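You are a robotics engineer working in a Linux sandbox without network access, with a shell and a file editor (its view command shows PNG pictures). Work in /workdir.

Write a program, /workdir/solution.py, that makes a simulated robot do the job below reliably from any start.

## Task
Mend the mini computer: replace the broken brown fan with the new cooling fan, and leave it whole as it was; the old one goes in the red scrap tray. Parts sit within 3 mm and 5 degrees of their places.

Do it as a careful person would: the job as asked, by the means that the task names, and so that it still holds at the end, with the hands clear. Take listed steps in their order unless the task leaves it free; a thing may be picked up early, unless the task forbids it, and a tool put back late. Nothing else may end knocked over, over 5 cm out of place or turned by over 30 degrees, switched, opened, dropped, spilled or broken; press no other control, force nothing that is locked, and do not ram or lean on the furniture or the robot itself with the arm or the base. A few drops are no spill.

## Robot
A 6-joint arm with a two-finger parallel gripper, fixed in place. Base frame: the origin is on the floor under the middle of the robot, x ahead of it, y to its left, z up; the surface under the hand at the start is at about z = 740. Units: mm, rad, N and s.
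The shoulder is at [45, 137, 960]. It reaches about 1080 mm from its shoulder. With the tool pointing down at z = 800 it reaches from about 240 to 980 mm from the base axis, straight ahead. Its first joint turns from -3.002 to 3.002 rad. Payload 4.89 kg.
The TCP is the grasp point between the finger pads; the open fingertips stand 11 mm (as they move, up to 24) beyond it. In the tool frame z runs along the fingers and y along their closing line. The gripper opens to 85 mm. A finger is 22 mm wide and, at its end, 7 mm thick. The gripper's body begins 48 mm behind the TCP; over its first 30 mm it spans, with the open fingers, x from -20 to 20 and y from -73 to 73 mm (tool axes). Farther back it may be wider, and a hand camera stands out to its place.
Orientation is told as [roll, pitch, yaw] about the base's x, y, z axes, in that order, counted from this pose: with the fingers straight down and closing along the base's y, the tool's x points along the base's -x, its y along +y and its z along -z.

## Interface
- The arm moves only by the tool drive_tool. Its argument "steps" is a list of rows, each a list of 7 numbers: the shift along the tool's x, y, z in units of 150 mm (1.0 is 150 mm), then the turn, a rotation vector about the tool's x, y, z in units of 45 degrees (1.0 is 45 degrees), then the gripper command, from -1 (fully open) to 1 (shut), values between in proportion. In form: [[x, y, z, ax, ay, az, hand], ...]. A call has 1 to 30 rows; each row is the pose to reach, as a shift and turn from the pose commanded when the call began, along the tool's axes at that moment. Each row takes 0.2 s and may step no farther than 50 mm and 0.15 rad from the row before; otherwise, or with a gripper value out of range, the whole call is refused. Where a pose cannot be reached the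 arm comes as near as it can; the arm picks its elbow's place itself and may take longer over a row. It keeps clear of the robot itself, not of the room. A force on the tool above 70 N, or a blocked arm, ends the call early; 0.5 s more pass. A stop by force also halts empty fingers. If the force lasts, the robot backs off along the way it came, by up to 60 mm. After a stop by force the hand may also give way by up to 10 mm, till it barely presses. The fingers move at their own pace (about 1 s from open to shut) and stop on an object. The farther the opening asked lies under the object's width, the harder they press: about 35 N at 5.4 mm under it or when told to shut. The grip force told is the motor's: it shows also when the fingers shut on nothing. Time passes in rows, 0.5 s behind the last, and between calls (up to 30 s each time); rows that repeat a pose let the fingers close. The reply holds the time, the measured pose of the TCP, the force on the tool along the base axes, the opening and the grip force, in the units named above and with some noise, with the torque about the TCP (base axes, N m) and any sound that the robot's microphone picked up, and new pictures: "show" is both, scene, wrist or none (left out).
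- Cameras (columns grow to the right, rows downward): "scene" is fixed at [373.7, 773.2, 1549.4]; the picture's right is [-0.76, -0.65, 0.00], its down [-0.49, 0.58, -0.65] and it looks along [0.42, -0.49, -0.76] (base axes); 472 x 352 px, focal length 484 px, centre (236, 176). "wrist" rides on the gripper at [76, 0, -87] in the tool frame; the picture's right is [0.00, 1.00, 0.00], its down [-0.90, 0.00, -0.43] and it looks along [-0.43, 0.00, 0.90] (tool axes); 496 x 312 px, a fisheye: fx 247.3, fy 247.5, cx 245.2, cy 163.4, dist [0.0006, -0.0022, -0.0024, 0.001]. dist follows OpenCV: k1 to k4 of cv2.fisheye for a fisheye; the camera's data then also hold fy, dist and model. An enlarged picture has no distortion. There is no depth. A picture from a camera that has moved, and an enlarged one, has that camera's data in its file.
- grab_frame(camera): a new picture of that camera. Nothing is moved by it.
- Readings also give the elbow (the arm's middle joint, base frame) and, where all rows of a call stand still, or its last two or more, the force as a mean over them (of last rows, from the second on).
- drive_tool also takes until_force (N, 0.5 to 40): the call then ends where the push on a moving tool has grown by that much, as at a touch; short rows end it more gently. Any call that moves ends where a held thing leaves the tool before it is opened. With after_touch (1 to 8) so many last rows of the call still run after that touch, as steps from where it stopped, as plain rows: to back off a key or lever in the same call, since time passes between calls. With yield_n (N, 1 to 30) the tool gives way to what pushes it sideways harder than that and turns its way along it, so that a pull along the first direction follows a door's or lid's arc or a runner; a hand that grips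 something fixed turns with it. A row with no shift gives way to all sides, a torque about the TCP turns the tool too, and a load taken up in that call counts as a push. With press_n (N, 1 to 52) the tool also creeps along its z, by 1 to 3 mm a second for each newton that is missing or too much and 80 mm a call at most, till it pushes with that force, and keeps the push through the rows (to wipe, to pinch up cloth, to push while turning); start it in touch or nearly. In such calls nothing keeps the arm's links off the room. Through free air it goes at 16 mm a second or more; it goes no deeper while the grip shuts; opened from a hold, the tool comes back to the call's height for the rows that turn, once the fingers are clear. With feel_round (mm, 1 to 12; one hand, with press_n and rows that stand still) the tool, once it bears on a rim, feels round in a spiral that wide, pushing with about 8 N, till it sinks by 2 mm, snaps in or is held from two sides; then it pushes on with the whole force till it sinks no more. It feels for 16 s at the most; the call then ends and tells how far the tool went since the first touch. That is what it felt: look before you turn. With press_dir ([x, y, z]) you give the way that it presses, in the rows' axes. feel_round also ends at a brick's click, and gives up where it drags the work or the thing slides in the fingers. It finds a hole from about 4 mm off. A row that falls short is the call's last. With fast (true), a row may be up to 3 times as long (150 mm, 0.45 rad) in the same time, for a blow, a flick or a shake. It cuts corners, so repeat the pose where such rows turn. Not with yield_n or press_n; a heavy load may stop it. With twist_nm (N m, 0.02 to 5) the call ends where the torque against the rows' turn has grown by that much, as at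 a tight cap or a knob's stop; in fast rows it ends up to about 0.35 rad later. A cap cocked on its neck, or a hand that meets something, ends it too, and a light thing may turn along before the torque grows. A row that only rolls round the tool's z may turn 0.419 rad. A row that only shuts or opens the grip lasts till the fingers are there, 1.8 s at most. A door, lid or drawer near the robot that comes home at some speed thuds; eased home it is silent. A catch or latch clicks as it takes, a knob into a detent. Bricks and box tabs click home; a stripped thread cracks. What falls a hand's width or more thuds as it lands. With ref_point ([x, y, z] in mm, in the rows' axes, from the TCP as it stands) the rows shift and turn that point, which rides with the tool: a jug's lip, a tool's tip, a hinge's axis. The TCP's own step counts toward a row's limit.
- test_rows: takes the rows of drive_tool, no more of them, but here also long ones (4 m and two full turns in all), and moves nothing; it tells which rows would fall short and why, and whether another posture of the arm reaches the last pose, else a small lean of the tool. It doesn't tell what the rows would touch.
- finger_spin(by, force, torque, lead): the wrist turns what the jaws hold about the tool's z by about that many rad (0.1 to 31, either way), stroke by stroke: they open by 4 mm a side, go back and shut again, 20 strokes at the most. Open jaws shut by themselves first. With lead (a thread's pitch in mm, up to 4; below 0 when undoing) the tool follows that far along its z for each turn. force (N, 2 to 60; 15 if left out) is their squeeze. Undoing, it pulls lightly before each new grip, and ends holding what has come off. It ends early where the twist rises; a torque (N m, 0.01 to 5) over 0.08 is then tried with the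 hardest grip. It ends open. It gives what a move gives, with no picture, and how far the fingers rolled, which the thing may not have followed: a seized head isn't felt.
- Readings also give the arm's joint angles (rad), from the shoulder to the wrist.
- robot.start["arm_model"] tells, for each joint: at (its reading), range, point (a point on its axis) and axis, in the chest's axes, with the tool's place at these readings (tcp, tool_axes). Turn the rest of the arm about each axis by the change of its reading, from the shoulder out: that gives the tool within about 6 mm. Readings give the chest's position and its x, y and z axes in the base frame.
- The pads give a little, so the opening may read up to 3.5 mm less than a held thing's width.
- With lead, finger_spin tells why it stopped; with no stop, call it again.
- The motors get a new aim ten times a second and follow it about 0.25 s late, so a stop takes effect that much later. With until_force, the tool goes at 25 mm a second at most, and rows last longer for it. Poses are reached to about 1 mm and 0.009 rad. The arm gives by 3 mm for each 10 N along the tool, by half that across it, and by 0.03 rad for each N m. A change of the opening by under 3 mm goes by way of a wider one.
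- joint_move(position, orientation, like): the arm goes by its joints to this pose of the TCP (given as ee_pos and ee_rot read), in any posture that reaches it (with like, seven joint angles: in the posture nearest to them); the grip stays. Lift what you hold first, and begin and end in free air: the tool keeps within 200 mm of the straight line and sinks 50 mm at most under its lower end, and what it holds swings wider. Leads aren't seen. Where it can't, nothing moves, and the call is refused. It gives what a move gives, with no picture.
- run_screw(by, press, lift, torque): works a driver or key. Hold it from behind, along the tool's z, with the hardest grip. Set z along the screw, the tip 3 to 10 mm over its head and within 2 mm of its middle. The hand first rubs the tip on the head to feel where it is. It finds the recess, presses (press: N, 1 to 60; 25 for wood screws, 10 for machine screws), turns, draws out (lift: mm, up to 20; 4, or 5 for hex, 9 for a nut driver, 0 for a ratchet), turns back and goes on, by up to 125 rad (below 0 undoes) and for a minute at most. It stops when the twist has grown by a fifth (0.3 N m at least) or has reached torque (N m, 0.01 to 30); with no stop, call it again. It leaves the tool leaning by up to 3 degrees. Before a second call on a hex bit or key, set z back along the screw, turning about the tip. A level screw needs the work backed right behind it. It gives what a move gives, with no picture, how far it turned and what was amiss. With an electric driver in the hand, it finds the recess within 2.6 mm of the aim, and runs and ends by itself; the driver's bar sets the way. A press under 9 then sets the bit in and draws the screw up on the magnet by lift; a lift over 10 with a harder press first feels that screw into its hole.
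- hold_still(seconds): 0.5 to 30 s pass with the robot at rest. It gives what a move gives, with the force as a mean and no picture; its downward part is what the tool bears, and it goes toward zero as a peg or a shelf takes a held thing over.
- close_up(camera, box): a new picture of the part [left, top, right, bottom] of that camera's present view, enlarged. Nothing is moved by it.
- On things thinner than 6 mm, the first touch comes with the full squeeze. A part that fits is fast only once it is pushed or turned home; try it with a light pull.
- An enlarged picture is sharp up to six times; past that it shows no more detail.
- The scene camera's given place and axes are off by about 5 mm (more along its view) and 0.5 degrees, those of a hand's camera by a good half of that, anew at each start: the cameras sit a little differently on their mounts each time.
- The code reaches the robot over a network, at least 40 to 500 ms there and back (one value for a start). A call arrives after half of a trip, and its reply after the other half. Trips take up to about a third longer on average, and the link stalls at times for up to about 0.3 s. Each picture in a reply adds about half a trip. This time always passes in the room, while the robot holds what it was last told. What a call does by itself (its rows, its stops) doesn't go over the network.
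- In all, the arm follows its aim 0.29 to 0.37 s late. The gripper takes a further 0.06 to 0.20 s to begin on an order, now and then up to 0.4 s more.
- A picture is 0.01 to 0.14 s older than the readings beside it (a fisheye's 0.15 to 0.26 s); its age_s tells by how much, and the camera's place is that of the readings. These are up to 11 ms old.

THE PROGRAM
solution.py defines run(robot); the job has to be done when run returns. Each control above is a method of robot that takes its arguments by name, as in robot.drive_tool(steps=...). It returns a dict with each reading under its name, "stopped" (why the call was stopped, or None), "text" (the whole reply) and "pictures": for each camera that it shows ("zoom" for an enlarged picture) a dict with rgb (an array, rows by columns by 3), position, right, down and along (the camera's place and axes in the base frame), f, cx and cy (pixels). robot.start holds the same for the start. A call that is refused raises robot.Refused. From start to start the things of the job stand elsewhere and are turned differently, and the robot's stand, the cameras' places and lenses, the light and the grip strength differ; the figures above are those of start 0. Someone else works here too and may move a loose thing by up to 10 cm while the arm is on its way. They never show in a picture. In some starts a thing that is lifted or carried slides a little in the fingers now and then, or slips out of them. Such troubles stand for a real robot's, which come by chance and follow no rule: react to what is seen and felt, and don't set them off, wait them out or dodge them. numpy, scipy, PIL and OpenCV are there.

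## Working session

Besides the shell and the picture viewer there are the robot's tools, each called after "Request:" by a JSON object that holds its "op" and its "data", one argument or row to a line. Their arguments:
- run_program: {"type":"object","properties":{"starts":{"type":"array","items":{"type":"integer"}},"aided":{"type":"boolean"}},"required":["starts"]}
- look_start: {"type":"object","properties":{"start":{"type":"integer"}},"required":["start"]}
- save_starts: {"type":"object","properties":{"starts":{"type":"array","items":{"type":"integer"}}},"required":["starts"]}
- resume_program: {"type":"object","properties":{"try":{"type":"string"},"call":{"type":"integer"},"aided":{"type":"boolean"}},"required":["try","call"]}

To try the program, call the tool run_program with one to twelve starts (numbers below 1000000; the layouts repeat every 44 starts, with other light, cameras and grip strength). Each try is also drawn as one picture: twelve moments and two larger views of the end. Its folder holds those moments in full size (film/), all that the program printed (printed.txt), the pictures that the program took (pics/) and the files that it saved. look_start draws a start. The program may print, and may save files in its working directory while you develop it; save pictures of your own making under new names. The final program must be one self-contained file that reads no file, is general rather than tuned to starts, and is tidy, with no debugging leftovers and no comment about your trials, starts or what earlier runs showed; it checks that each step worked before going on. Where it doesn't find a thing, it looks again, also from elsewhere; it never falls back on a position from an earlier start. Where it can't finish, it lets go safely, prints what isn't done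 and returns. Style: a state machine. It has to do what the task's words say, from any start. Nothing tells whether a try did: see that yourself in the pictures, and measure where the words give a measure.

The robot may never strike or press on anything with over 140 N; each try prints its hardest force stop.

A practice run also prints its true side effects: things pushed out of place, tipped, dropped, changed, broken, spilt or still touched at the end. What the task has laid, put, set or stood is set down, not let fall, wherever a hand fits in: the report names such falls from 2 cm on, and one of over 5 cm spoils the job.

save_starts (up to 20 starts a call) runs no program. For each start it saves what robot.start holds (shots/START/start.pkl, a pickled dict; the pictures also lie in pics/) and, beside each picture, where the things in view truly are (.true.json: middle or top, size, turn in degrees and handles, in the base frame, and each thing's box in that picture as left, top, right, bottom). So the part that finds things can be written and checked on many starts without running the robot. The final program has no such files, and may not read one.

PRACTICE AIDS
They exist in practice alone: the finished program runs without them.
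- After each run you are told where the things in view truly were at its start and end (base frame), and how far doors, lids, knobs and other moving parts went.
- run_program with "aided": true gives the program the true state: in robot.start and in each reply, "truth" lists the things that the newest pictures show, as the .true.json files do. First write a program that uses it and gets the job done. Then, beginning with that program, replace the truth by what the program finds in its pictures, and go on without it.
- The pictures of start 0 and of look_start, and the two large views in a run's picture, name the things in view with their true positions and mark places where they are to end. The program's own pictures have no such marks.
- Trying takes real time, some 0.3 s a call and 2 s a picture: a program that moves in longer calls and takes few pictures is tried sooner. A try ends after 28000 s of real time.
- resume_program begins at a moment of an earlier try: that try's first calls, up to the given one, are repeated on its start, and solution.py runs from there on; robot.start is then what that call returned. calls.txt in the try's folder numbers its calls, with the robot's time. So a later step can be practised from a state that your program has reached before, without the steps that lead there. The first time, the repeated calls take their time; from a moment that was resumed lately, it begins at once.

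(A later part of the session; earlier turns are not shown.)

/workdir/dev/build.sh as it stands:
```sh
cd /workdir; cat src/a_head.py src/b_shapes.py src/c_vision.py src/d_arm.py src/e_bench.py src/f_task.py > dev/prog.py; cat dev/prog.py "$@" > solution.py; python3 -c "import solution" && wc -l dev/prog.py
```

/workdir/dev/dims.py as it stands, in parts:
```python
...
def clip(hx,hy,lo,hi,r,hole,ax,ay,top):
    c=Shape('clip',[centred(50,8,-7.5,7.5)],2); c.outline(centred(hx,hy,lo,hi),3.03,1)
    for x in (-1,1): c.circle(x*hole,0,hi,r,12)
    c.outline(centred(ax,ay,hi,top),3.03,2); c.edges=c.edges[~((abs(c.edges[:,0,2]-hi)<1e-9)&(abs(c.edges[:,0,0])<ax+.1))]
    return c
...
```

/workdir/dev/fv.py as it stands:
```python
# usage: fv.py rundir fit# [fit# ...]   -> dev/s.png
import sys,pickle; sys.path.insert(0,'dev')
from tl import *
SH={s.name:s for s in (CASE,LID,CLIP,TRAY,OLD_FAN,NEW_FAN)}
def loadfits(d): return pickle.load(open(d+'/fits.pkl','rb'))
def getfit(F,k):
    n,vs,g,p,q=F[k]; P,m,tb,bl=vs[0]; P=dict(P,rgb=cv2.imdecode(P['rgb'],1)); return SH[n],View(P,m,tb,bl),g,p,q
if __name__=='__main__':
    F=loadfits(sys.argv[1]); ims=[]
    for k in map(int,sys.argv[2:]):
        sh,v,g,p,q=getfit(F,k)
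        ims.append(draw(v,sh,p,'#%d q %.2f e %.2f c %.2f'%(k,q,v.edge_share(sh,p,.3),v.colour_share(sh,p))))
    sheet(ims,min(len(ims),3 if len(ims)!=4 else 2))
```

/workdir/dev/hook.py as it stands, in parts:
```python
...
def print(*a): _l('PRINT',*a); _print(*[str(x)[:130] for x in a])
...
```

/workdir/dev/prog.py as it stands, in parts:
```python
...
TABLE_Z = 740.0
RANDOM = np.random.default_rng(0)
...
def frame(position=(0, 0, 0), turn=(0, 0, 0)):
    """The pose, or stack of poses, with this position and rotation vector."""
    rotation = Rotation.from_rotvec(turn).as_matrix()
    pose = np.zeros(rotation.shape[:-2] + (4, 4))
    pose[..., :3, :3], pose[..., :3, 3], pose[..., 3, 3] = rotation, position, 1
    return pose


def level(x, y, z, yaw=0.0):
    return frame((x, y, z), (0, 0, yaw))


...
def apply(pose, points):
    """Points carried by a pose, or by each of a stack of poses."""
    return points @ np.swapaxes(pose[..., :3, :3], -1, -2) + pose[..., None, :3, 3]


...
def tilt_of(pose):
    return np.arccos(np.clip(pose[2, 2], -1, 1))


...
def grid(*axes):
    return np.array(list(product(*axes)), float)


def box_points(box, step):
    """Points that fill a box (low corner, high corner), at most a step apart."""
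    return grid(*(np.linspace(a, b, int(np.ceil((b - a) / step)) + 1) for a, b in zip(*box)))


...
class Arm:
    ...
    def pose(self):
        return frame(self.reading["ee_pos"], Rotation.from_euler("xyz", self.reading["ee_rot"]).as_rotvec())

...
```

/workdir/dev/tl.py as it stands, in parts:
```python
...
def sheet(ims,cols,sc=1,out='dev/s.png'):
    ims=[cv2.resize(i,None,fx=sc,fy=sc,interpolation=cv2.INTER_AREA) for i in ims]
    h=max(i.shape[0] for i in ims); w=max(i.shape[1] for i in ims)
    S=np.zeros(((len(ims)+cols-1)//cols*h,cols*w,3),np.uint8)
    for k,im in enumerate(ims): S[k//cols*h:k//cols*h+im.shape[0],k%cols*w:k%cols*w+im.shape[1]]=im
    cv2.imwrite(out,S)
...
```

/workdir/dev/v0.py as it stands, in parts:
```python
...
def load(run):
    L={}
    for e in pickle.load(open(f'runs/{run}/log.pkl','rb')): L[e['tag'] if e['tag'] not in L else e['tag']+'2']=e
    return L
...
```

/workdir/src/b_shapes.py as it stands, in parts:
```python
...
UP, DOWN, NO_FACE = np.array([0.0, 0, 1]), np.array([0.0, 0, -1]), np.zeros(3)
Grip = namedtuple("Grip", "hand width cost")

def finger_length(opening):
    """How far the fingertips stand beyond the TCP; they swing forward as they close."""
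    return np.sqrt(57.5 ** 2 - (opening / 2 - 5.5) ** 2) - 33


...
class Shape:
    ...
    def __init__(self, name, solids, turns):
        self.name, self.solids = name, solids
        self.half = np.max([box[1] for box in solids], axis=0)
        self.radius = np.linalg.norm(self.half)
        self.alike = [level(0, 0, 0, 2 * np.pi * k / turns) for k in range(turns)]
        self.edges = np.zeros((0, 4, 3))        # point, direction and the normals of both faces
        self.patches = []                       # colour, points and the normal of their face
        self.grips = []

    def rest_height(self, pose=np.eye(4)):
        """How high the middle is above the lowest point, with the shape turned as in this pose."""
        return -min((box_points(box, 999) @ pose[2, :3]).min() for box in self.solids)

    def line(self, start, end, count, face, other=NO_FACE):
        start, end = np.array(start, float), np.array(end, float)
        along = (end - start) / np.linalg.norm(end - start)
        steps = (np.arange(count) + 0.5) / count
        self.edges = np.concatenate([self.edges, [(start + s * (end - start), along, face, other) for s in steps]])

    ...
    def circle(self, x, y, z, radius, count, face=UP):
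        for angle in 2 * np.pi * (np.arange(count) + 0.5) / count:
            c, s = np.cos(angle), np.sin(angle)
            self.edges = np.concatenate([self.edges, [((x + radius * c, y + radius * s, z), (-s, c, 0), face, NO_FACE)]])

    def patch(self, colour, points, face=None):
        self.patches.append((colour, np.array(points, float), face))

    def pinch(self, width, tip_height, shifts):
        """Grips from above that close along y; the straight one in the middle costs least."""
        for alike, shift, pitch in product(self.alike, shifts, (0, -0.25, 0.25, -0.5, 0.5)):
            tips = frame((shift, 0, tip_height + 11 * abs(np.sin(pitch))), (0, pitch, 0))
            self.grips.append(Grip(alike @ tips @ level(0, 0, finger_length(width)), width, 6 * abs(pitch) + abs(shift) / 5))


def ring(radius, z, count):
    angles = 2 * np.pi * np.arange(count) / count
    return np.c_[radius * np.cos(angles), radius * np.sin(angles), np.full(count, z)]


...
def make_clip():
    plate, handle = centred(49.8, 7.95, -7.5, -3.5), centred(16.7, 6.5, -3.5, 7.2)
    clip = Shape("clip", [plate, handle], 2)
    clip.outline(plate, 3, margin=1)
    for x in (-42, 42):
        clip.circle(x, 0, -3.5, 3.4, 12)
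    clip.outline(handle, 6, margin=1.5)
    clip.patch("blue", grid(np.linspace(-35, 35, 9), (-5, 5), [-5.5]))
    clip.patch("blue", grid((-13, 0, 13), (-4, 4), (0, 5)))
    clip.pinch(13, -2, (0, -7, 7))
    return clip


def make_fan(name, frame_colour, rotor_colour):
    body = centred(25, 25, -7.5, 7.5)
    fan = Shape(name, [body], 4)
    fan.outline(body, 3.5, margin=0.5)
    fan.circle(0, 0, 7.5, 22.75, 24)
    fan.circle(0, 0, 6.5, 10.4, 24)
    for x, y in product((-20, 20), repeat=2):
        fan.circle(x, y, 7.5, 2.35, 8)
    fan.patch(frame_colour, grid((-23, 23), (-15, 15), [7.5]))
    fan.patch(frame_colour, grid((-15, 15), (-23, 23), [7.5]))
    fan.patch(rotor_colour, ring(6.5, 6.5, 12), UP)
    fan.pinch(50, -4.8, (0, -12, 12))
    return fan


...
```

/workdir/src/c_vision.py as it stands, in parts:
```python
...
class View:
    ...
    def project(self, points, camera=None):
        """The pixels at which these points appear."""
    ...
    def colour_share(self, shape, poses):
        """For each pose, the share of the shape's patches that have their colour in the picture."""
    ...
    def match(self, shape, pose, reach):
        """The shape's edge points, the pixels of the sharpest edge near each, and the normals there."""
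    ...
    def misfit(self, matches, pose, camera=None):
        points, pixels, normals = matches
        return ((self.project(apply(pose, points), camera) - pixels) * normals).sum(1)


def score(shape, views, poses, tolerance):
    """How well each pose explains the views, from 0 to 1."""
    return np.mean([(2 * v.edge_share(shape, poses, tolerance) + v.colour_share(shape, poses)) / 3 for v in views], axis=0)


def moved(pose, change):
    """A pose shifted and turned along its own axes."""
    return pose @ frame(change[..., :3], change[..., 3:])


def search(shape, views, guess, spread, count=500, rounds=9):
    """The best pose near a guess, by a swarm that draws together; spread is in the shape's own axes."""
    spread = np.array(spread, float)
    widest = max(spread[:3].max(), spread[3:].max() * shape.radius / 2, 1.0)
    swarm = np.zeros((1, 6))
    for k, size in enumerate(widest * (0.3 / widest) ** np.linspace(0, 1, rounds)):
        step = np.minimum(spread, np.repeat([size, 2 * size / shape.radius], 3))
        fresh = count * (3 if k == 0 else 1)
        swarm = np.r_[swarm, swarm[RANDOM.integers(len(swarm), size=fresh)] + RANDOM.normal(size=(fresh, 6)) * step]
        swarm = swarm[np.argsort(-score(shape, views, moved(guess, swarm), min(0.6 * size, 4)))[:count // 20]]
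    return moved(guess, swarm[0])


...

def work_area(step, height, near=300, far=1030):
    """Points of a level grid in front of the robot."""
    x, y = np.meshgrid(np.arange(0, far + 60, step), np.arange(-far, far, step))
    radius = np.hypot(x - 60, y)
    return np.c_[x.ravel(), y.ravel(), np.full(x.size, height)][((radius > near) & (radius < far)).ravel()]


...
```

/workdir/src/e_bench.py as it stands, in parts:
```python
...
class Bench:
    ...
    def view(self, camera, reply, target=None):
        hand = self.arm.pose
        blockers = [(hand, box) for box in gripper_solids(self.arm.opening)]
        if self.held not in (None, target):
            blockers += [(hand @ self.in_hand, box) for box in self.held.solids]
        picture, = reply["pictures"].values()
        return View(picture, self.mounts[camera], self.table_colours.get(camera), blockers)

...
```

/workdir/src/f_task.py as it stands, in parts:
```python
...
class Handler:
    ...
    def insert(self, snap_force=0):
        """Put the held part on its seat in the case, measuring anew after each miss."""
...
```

```bash
cd /workdir && cat > dev/res.py <<'EOF'
import sys,glob; sys.path.insert(0,'dev')
from fv import *
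from collections import defaultdict
# residual per edge group of the clip, in mm outward, planar fits at known height
R=defaultdict(list); ims=[]
for d in sorted(glob.glob('runs/013_*')):
    F=loadfits(d)
    for k in range(len(F)):
        n,_,g,p,q=F[k]
        if n!='clip' or q<0.78 or tilt_of(p)>1e-6 or abs(p[2,3]-747.5)>0.01: continue
        sh,v,g,p,q=getfit(F,k)
        eye=v.eye(p)
        if eye[0]<0: p=p@level(0,0,0,np.pi); eye=v.eye(p)
        kind='hover' if eye[2]>150 else 'grasp'
        pts,pix,nor=v.match(sh,p,4); r=v.misfit((pts,pix,nor),p)
        for P,rr,nn in zip(pts,r,nor):
            i=np.argmin(abs(sh.edges[:,0]-P).sum(1)); al=sh.edges[i,1]
            if abs(abs(P[0])-42)<3.5 and abs(P[1])<3.5:
                out=P-[np.sign(P[0])*42,0,P[2]]; out/=np.linalg.norm(out); key=('hole',int(np.sign(P[0])),int(round(np.degrees(np.arctan2(out[1],out[0]))/90))%4)
            elif abs(al[0])>.9: out=np.array([0,np.sign(P[1]),0]); key=('long',round(abs(P[1]),1),round(P[2],1),int(P[0]>0))
            elif abs(al[1])>.9: out=np.array([np.sign(P[0]),0,0]); key=('end',round(P[0],1),round(P[2],1))
            else: out=np.array([0,np.sign(P[1]),0]); key=('vert',round(P[0],1))
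            s=(v.project(apply(p,(P+out)[None]))-v.project(apply(p,P[None])))[0]@nn
            R[key,kind].append(-rr/s)
        if len(ims)<4 and k%3==0: ims.append(cv2.resize(v.picture['rgb'][:,150:350,::-1],None,fx=2,fy=2,interpolation=cv2.INTER_CUBIC))
for k in sorted(R,key=str): a=np.array(R[k]); print(k,len(a),np.round(np.percentile(a,[15,50,85]),2))
sheet(ims,4)
EOF
python3 dev/res.py
```

```text
(('end', np.float64(-16.7), np.float64(7.2)), 'grasp') 24 [-0.37 -0.07  0.11]
(('end', np.float64(-16.7), np.float64(7.2)), 'hover') 54 [-0.83 -0.72 -0.49]
(('end', np.float64(-49.8), np.float64(-3.5)), 'grasp') 60 [-0.2  -0.    0.13]
(('end', np.float64(-49.8), np.float64(-3.5)), 'hover') 135 [-0.04  0.02  0.12]
(('end', np.float64(16.7), np.float64(-3.5)), 'grasp') 24 [-0.72 -0.12  0.2 ]
(('end', np.float64(16.7), np.float64(-3.5)), 'hover') 53 [-0.24 -0.14  0.11]
(('end', np.float64(49.8), np.float64(-7.5)), 'grasp') 55 [-0.69 -0.01  0.07]
(('end', np.float64(49.8), np.float64(-7.5)), 'hover') 135 [-0.57 -0.46 -0.26]
(('hole', -1, 0), 'grasp') 48 [-0.16 -0.06  0.1 ]
(('hole', -1, 0), 'hover') 108 [-0.01  0.06  0.14]
(('hole', -1, 1), 'grasp') 24 [-0.2  -0.07  0.02]
(('hole', -1, 1), 'hover') 54 [-0.09 -0.01  0.07]
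(('hole', -1, 2), 'grasp') 48 [-0.25 -0.13 -0.01]
(('hole', -1, 2), 'hover') 108 [-0.23 -0.17 -0.11]
(('hole', -1, 3), 'grasp') 24 [-0.16 -0.05  0.09]
(('hole', -1, 3), 'hover') 54 [-0.06 -0.02  0.01]
(('hole', 1, 0), 'grasp') 48 [-0.09 -0.04  0.09]
(('hole', 1, 0), 'hover') 108 [-0.1  -0.01  0.14]
(('hole', 1, 1), 'grasp') 24 [0.01 0.07 0.12]
(('hole', 1, 1), 'hover') 54 [-0.01  0.07  0.14]
(('hole', 1, 2), 'grasp') 48 [-0.03  0.01  0.09]
(('hole', 1, 2), 'hover') 108 [-0.09 -0.01  0.07]
(('hole', 1, 3), 'grasp') 24 [-0.    0.06  0.11]
(('hole', 1, 3), 'hover') 54 [-0.06  0.01  0.09]
(('long', np.float64(6.5), np.float64(-3.5), 0), 'grasp') 6 [-0.62 -0.59 -0.41]
(('long', np.float64(6.5), np.float64(-3.5), 0), 'hover') 3 [0.14 0.18 0.18]
(('long', np.float64(6.5), np.float64(-3.5), 1), 'grasp') 4 [-0.31  0.11  0.14]
(('long', np.float64(6.5), np.float64(-3.5), 1), 'hover') 2 [0.15 0.18 0.21]
(('long', np.float64(6.5), np.float64(7.2), 0), 'grasp') 63 [-0.27  0.03  0.56]
(('long', np.float64(6.5), np.float64(7.2), 0), 'hover') 141 [-0.08  0.18  0.92]
(('long', np.float64(6.5), np.float64(7.2), 1), 'grasp') 43 [-0.33 -0.02  0.42]
(('long', np.float64(6.5), np.float64(7.2), 1), 'hover') 97 [-0.07  0.1   0.9 ]
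(('long', np.float64(8.0), np.float64(-3.5), 0), 'grasp') 383 [-0.61 -0.1   0.02]
(('long', np.float64(8.0), np.float64(-3.5), 0), 'hover') 870 [-0.5  -0.08  0.  ]
(('long', np.float64(8.0), np.float64(-3.5), 1), 'grasp') 358 [-0.34 -0.09  0.  ]
(('long', np.float64(8.0), np.float64(-3.5), 1), 'hover') 825 [-0.25 -0.06  0.03]
(('long', np.float64(8.0), np.float64(-7.5), 0), 'grasp') 17 [-0.21 -0.14 -0.01]
(('long', np.float64(8.0), np.float64(-7.5), 0), 'hover') 11 [-0.2  -0.18 -0.15]
(('long', np.float64(8.0), np.float64(-7.5), 1), 'grasp') 16 [-0.21 -0.17 -0.02]
(('long', np.float64(8.0), np.float64(-7.5), 1), 'hover') 16 [-0.19 -0.13 -0.12]
(('vert', np.float64(-16.7)), 'grasp') 2 [-0.13 -0.12 -0.12]
(('vert', np.float64(-49.8)), 'grasp') 1 [0.05 0.05 0.05]
(('vert', np.float64(-49.8)), 'hover') 1 [0.14 0.14 0.14]
(('vert', np.float64(16.7)), 'grasp') 22 [-0.19 -0.09 -0.01]
(('vert', np.float64(16.7)), 'hover') 34 [-0.28 -0.03  0.89]
(('vert', np.float64(49.8)), 'grasp') 23 [-0.14 -0.09  0.01]
(('vert', np.float64(49.8)), 'hover') 53 [-0.17 -0.05  0.05]
```

View /workdir/dev/s.png

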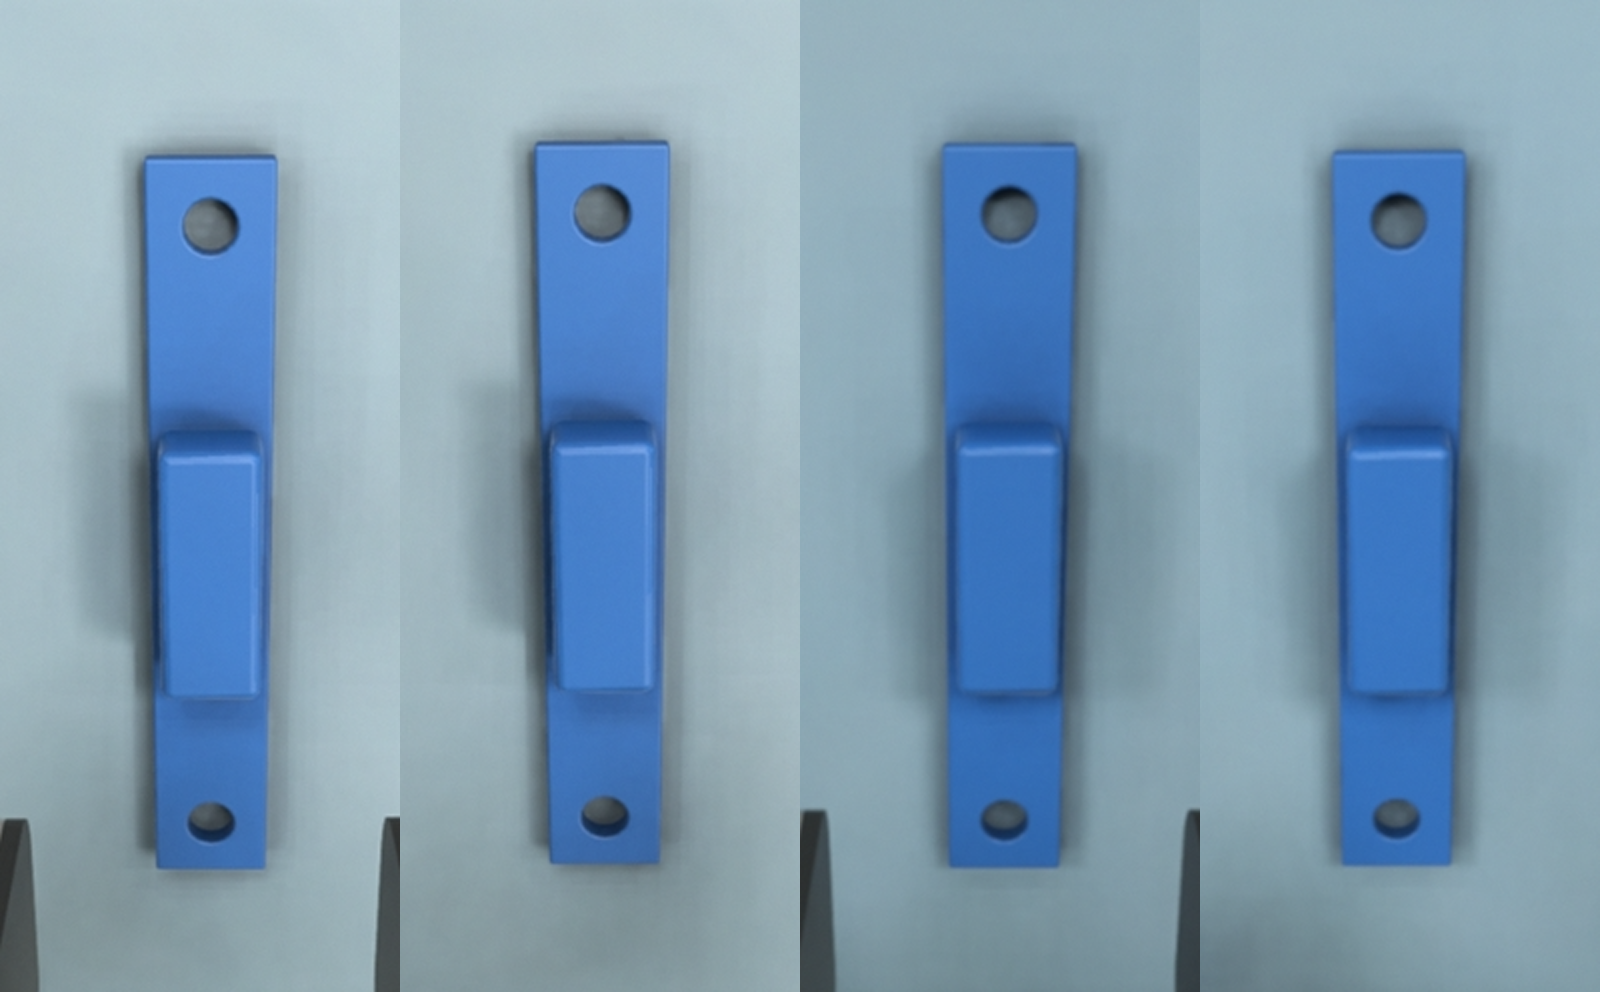

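```bash
cd /workdir && grep -n "pick new fan" -A16 runs/013_start13/log.txt | cut -c1-150; python3 - <<'EOF'
import json,glob
f=sorted(glob.glob('shots/13/pics/*scene.true.json'))[0]; print(open(f).read()[:1500])
print(open(f.replace('.true','')).read()[:600])
EOF
```

```text
146: 127.7 c77  pick new fan
147- 129.8 c78        drive   749.7  249.2  852.2 yaw  -31.5 tilt  0.3 err [ 0.1 -0.2  0.2] F [0.0, -0.5, -0.1] o 66.0  
148- 136.4 c79        drive   749.5  249.5  763.9 yaw  -31.5 tilt  0.3 err [-0.1  0.1  0.1] F [0.0, 0.9, 0.4] o 65.5  
149- 136.4 c80     fit#41 new fan   749.5  249.3  747.5 yaw   58.2 tilt  0.0 q 0.94 
150- 136.4 c80     fit#42 new fan   749.6  249.2  747.3 yaw   58.2 tilt  0.0 q 0.95 6d
151- 136.4 c81          TRUTH cooling fan [750.0, 250.0, 747.0] -32.0 0
152- 138.8 c81        drive   749.4  249.5  764.0 yaw  -31.7 tilt  0.3 err [-0.2  0.1  0.2] F [-0.2, -0.5, 0.4] o 50.1  
153- 138.8 c82          TRUTH cooling fan [750.0, 250.0, 761.0] -32.0 0
154- 141.0 c82        drive   749.4  249.8  778.0 yaw  -31.7 tilt  0.3 err [-0.2  0.4  0.2] F [0.9, 0.7, -0.3] o 50.1  
155- 141.0 c83          TRUTH cooling fan [749.0, 249.0, 823.0] -32.0 0
156- 143.1 c83        drive   749.1  249.4  840.0 yaw  -31.7 tilt  0.2 err [-0.5 -0.  -0.2] F [-0.8, 1.1, -0.9] o 50.1  
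157- 143.1 c84     fit#43 new fan   749.9  250.0  823.0 yaw   58.2 tilt  0.3 q 0.93 6d
158- 143.1 c84    in hand True [  0.5   1.  -17. ] [-0.3  0.  89.9]
159- 143.1 c84  insert
160- 143.1 c85          TRUTH cooling fan [606.0, 491.0, 824.0] 3.0 0
161- 148.0 c85        drive   605.7  491.0  840.0 yaw    3.4 tilt  0.2 err [-0.1 -0.  -0.5] F [0.9, -0.3, -0.1] o 50.1  
162- 148.0 c86     fit#44 case   605.8  491.9  770.0 yaw  -86.5 tilt  0.0 q 0.87 
{"time_s": 0.0, "things": [{"name": "mini computer case", "centre": [606.0, 492.0, 770.0], "size": [160.0, 140.0, 60.0], "yaw": -87.0, "tilt": 0, "foot_top_z": [740.0, 800.0], "box": [151, 247, 264, 322]}, {"name": "cooling fan", "centre": [749.0, 249.0, 747.0], "size": [50.0, 50.0, 15.0], "yaw": -32.0, "tilt": 0, "foot_top_z": [740.0, 755.0], "box": [227, 165, 253, 187]}, {"name": "vented lid", "centre": [606.0, 492.0, 805.0], "size": [160.0, 140.0, 24.0], "yaw": -87.0, "tilt": 0, "foot_top_z": [793.0, 817.0], "box": [151, 213, 264, 304]}, {"name": "red scrap tray", "top": [591.0, 275.0, 744.0], "size": [120.0, 100.0], "yaw": -34.0}, {"name": "red scrap tray", "centre": [591.0, 275.0, 752.0], "size": [130.0, 110.0, 25.0], "yaw": -34.0, "tilt": 0, "foot_top_z": [740.0, 765.0], "box": [254, 186, 319, 242]}]}
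{"position": [195.0, 851.5, 1497.1], "right": [-0.7238, -0.69, 0.0], "down": [-0.4656, 0.4884, -0.738], "along": [0.5092, -0.5341, -0.6748], "f": 467.6, "cx": 236.0, "cy": 176.0, "age_s": 0.023}
```

```bash
cd /workdir && cat > solution.py <<'EOF'
import numpy as np, cv2
from scipy.spatial.transform import Rotation as R
def run(robot):
    P=robot.grab_frame(camera='scene')['pictures']['scene']; C=np.array(P['position'])
    robot.joint_move(position=[600,300,1050],orientation=[0,0,0.3])
    k=0
    for pos in ([560,330,1150],[520,400,1200]):
      pos=np.array(pos,float); d=C-pos; d/=np.linalg.norm(d)
      for mix in (0.0,0.6):
        dd=d+mix*np.array([0.6,0.5,-0.5]); dd/=np.linalg.norm(dd)
        for tw in (0,1.57,-1.57,3.14):
            z=-dd; x=np.cross([0,0,1],z); x/=np.linalg.norm(x); M=np.c_[x,np.cross(z,x),z]@R.from_rotvec([0,0,tw]).as_matrix()
            try:
                r=robot.joint_move(position=pos.tolist(),orientation=R.from_matrix(M).as_euler('xyz').tolist())
            except robot.Refused as e: print('ref',str(e)[:80]); continue
            q=np.array(r['ee_pos'])+dd*17-C; u=P['cx']+P['f']*(q@P['right'])/(q@P['along']); v=P['cy']+P['f']*(q@P['down'])/(q@P['along'])
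            print(pos,mix,tw,u,v,r['opening'])
            z=robot.close_up(camera='scene',box=[int(u-45),int(v-35),int(u+45),int(v+35)])['pictures']['zoom']
            cv2.imwrite('u%d.png'%k,z['rgb'][:,:,::-1]); k+=1
            break
      if k: break
EOF
```

```text
(no output)
```

Request:
{"op": "resume_program", "data": {
  "try": "013_start13",
  "call": 84
}}

```text
start 13: the program ran to its end; ended at 149 s after 8 calls; force stops 0; side effects: pc fan is still touched; picture: runs/014_start13/film.png
truly, at the start (base frame, mm): mini computer case middle [606.0, 492.0, 770.0], turned -87.0 degrees; cooling fan middle [749.0, 249.0, 747.0], turned -32.0 degrees; vented lid middle [606.0, 492.0, 805.0], turned -87.0 degrees; red scrap tray top [591.0, 275.0, 744.0], turned -34.0 degrees; red scrap tray middle [591.0, 275.0, 752.0], turned -34.0 degrees
truly, at the end (base frame, mm): mini computer case middle [606.0, 491.0, 770.0], turned -86.0 degrees; cooling fan middle [558.0, 346.0, 1153.0], turned 8.0 degrees; blue fan clip middle [439.0, 559.0, 747.0], turned -87.0 degrees; vented lid middle [419.0, 380.0, 752.0], turned -87.0 degrees; broken brown fan middle [595.0, 272.0, 751.0], turned -35.0 degrees; red scrap tray top [591.0, 275.0, 744.0], turned -34.0 degrees; red scrap tray middle [591.0, 275.0, 752.0], turned -34.0 degrees
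ref it found no way there; nothing moved
ref it found no way there; nothing moved
ref it found no way there; nothing moved
ref it found no way there; nothing moved
[ 560.  330. 1150.] 0.6 0 294.5473767999092 65.67186560319122 49.8
```

View /workdir/runs/014_start13/u0.png

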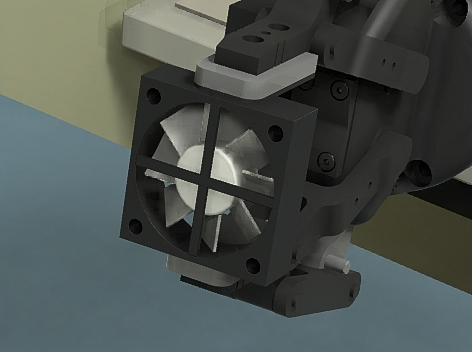

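```bash
cd /workdir && python3 dev/fv.py runs/013_start13 39 41 43 44 && grep "fit#39\|fit#41\|fit#43" runs/013_start13/log.txt
```

```text
 127.7 c77     fit#39 new fan   749.6  249.4  747.5 yaw   58.2 tilt  0.0 q 0.95 
 136.4 c80     fit#41 new fan   749.5  249.3  747.5 yaw   58.2 tilt  0.0 q 0.94 
 143.1 c84     fit#43 new fan   749.9  250.0  823.0 yaw   58.2 tilt  0.3 q 0.93 6d
```

View /workdir/dev/s.png

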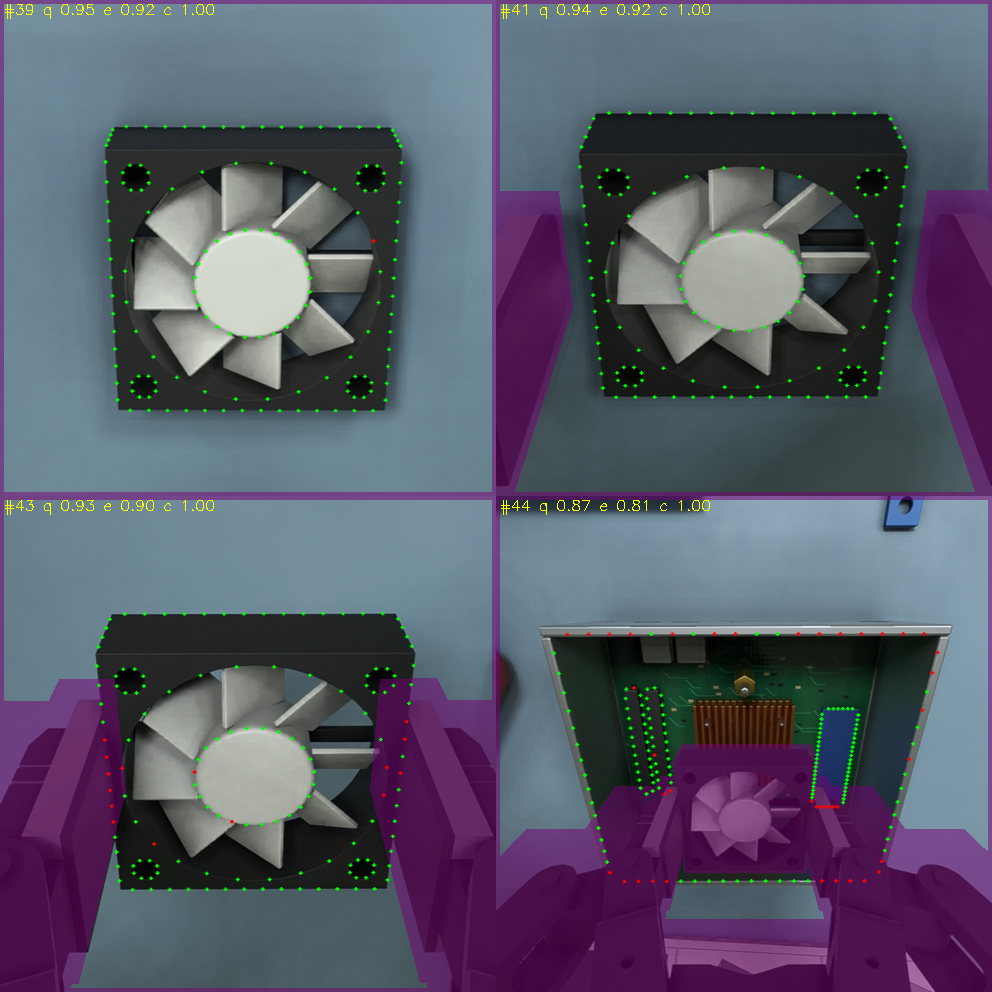

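```bash
cd /workdir && cp -r src dev/src_v1 && python3 - <<'EOF'
def sub(f,a,b):
    s=open(f).read(); assert s.count(a)==1,(f,a,s.count(a)); open(f,'w').write(s.replace(a,b))
# ---- shapes
f='src/b_shapes.py'
sub(f,'''Grip = namedtuple''','''AS_IT_IS, TURNED_OVER = np.eye(4), frame(turn=(0, np.pi, 0))
Grip = namedtuple''')
sub(f,'''    def rest_height(self, pose=np.eye(4)):
        """How high the middle is above the lowest point, with the shape turned as in this pose."""
        return -min((box_points(box, 999) @ pose[2, :3]).min() for box in self.solids)
''','''    def rest_height(self, pose=AS_IT_IS):
        """How high the middle is above the lowest point, with the shape turned as in this pose."""
        return -(pose[..., 2, :3] @ self.corners.T).min(axis=-1)
''')
sub(f,'''        self.half = np.max([box[1] for box in solids], axis=0)
''','''        self.corners = np.concatenate([grid(*box.T) for box in solids])
        self.half = self.corners.max(axis=0)
''')
sub(f,'''    def pinch(self, width, tip_height, shifts):
        """Grips from above that close along y; the straight one in the middle costs least."""
        for alike, shift, pitch in product(self.alike, shifts, (0, -0.25, 0.25, -0.5, 0.5)):
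            tips = frame((shift, 0, tip_height + 11 * abs(np.sin(pitch))), (0, pitch, 0))
            self.grips.append(Grip(alike @ tips @ level(0, 0, finger_length(width)), width, 6 * abs(pitch) + abs(shift) / 5))
''','''    def pinch(self, width, tip_height, shifts, side=AS_IT_IS, cost=0):
        """Grips from above that close along y, or so from another side; the straight one costs least."""
        for alike, shift, pitch in product(self.alike, shifts, np.arange(-6, 7) * np.pi / 12):
            tips = side @ frame((shift, 0, tip_height + 11 * abs(np.sin(pitch))), (0, pitch, 0))
            hand = alike @ tips @ level(0, 0, finger_length(width))
            self.grips.append(Grip(hand, width, cost + 6 * tilt_of(hand) + abs(shift) / 5))
''')
sub(f,'''        clip.circle(x, 0, -3.5, 3.4, 12)
''','''        clip.circle(x, 0, -3.5, 3.4, 12)
        clip.circle(x, 0, -7.5, 3.4, 12, DOWN)
''')
sub(f,'''    clip.pinch(13, -2, (0, -7, 7))
''','''    clip.pinch(13, -2, (0, -7, 7))
    clip.pinch(33.4, -2, (0, -4, 4), level(0, 0, 0, np.pi / 2), cost=4)
    clip.pinch(16, 0, (0, -20, 20), TURNED_OVER)
''')
sub(f,'''    fan.circle(0, 0, 7.5, 22.75, 24)
    fan.circle(0, 0, 6.5, 10.4, 24)
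    for x, y in product((-20, 20), repeat=2):
        fan.circle(x, y, 7.5, 2.35, 8)
''','''    fan.circle(0, 0, 6.5, 10.4, 24)
    for face in UP, DOWN:
        fan.circle(0, 0, 7.5 * face[2], 22.75, 24, face)
        for x, y in product((-20, 20), repeat=2):
            fan.circle(x, y, 7.5 * face[2], 2.35, 8, face)
    for alike, side in product(fan.alike, (-1.5, 1.5)):
        fan.line(*apply(alike, grid((3, 21), [side], [-7.5])), 3, DOWN)
''')
sub(f,'''    fan.patch(rotor_colour, ring(6.5, 6.5, 12), UP)
    fan.pinch(50, -4.8, (0, -12, 12))
''','''    fan.patch(rotor_colour, np.r_[ring(3, 6.5, 4), ring(7, 6.5, 8)], UP)
    fan.patch(frame_colour, np.r_[ring(3, -7.5, 4), ring(7, -7.5, 4)], DOWN)
    for side in AS_IT_IS, TURNED_OVER:
        fan.pinch(50, -4.8, (0, -12, 12), side)
''')
# ---- vision
f='src/c_vision.py'
sub(f,'''def search(shape, views, guess, spread, count=500, rounds=9):
    """The best pose near a guess, by a swarm that draws together; spread is in the shape's own axes."""
    spread = np.array(spread, float)
''','''def search(shape, views, guesses, spread, count=500, rounds=9):
    """The best pose near the guesses, by a swarm that draws together; spread is in the shape's own axes."""
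    spread, swarm = np.array(spread, float), guesses.reshape(-1, 4, 4)
''')
sub(f,'''    swarm = np.zeros((1, 6))
''','')
sub(f,'''swarm[RANDOM.integers(len(swarm), size=fresh)] + RANDOM.normal(size=(fresh, 6)) * step]
        swarm = swarm[np.argsort(-score(shape, views, moved(guess, swarm), min(0.6 * size, 4)))[:count // 20]]
    return moved(guess, swarm[0])''','''moved(RANDOM.choice(swarm, fresh), RANDOM.normal(size=(fresh, 6)) * step)]
        swarm = swarm[np.argsort(-score(shape, views, swarm, min(0.6 * size, 4)))[:count // 20]]
    return swarm[0]''')
sub(f,'''def work_area(''','''def tumbled(shape, view, around, reach, count=40000):
    """The likeliest pose of a part that has fallen within reach of a place and lies any way up."""
    guesses = []
    for _ in range(4):
        yaw, heading = RANDOM.uniform(0, 2 * np.pi, (2, count, 1))
        lean = np.c_[np.cos(heading), np.sin(heading), 0 * heading] * np.pi * RANDOM.random((count, 1)) ** 2
        poses = frame(around + RANDOM.uniform(-reach, reach, (count, 3)), lean) @ frame(turn=yaw * UP)
        poses[:, 2, 3] = TABLE_Z + shape.rest_height(poses) + 62 * RANDOM.random(count)
        poses = poses[np.argsort(-view.colour_share(shape, poses))[:count // 20]]
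        guesses.append(poses[np.argsort(-score(shape, [view], poses, 4))[:50]])
    return search(shape, [view], np.concatenate(guesses), (6, 6, 6, 0.2, 0.2, 0.2), count=1500, rounds=12)


def work_area(''')
EOF
python3 - <<'EOF'
import pickle,numpy as np
s=pickle.load(open('/workdir/shots/0/start.pkl','rb')); print(s['arm_model'])
EOF
```

```text
{'at': [0.10804, -0.00768, 0.0, 1.69611, 1.68843, 1.5708, 0.10804], 'range': [[-2.96706, 2.96706], [-1.65806, 1.95477], [0.0, 0.0], [0.03491, 2.86234], [-1.15192, 4.76475], [-2.96706, 2.96706], [-3.05433, 3.05433]], 'point': [[60.0, 0.0, 0.0], [45.1, 137.2, 0.0], [45.1, 137.2, 0.0], [56.0, 6.6, 425.0], [443.0, 48.5, 379.0], [429.3, 174.8, 379.0], [528.7, 185.6, 279.0]], 'axis': [[0.0, 0.0, 1.0], [-0.1077, 0.9942, 0.0], [0.0, 0.0, 0.0], [-0.1077, 0.9942, 0.0], [0.1077, -0.9942, 0.0], [-0.9942, -0.1077, 0.0], [0.0, 0.0, -1.0]], 'slides': [False, False, False, False, False, False, False], 'tcp': [528.7, 185.6, 136.9], 'tool_axes': [[-1.0, 0.0, 0.0], [0.0, 1.0, 0.0], [0.0, 0.0, -1.0]]}
```

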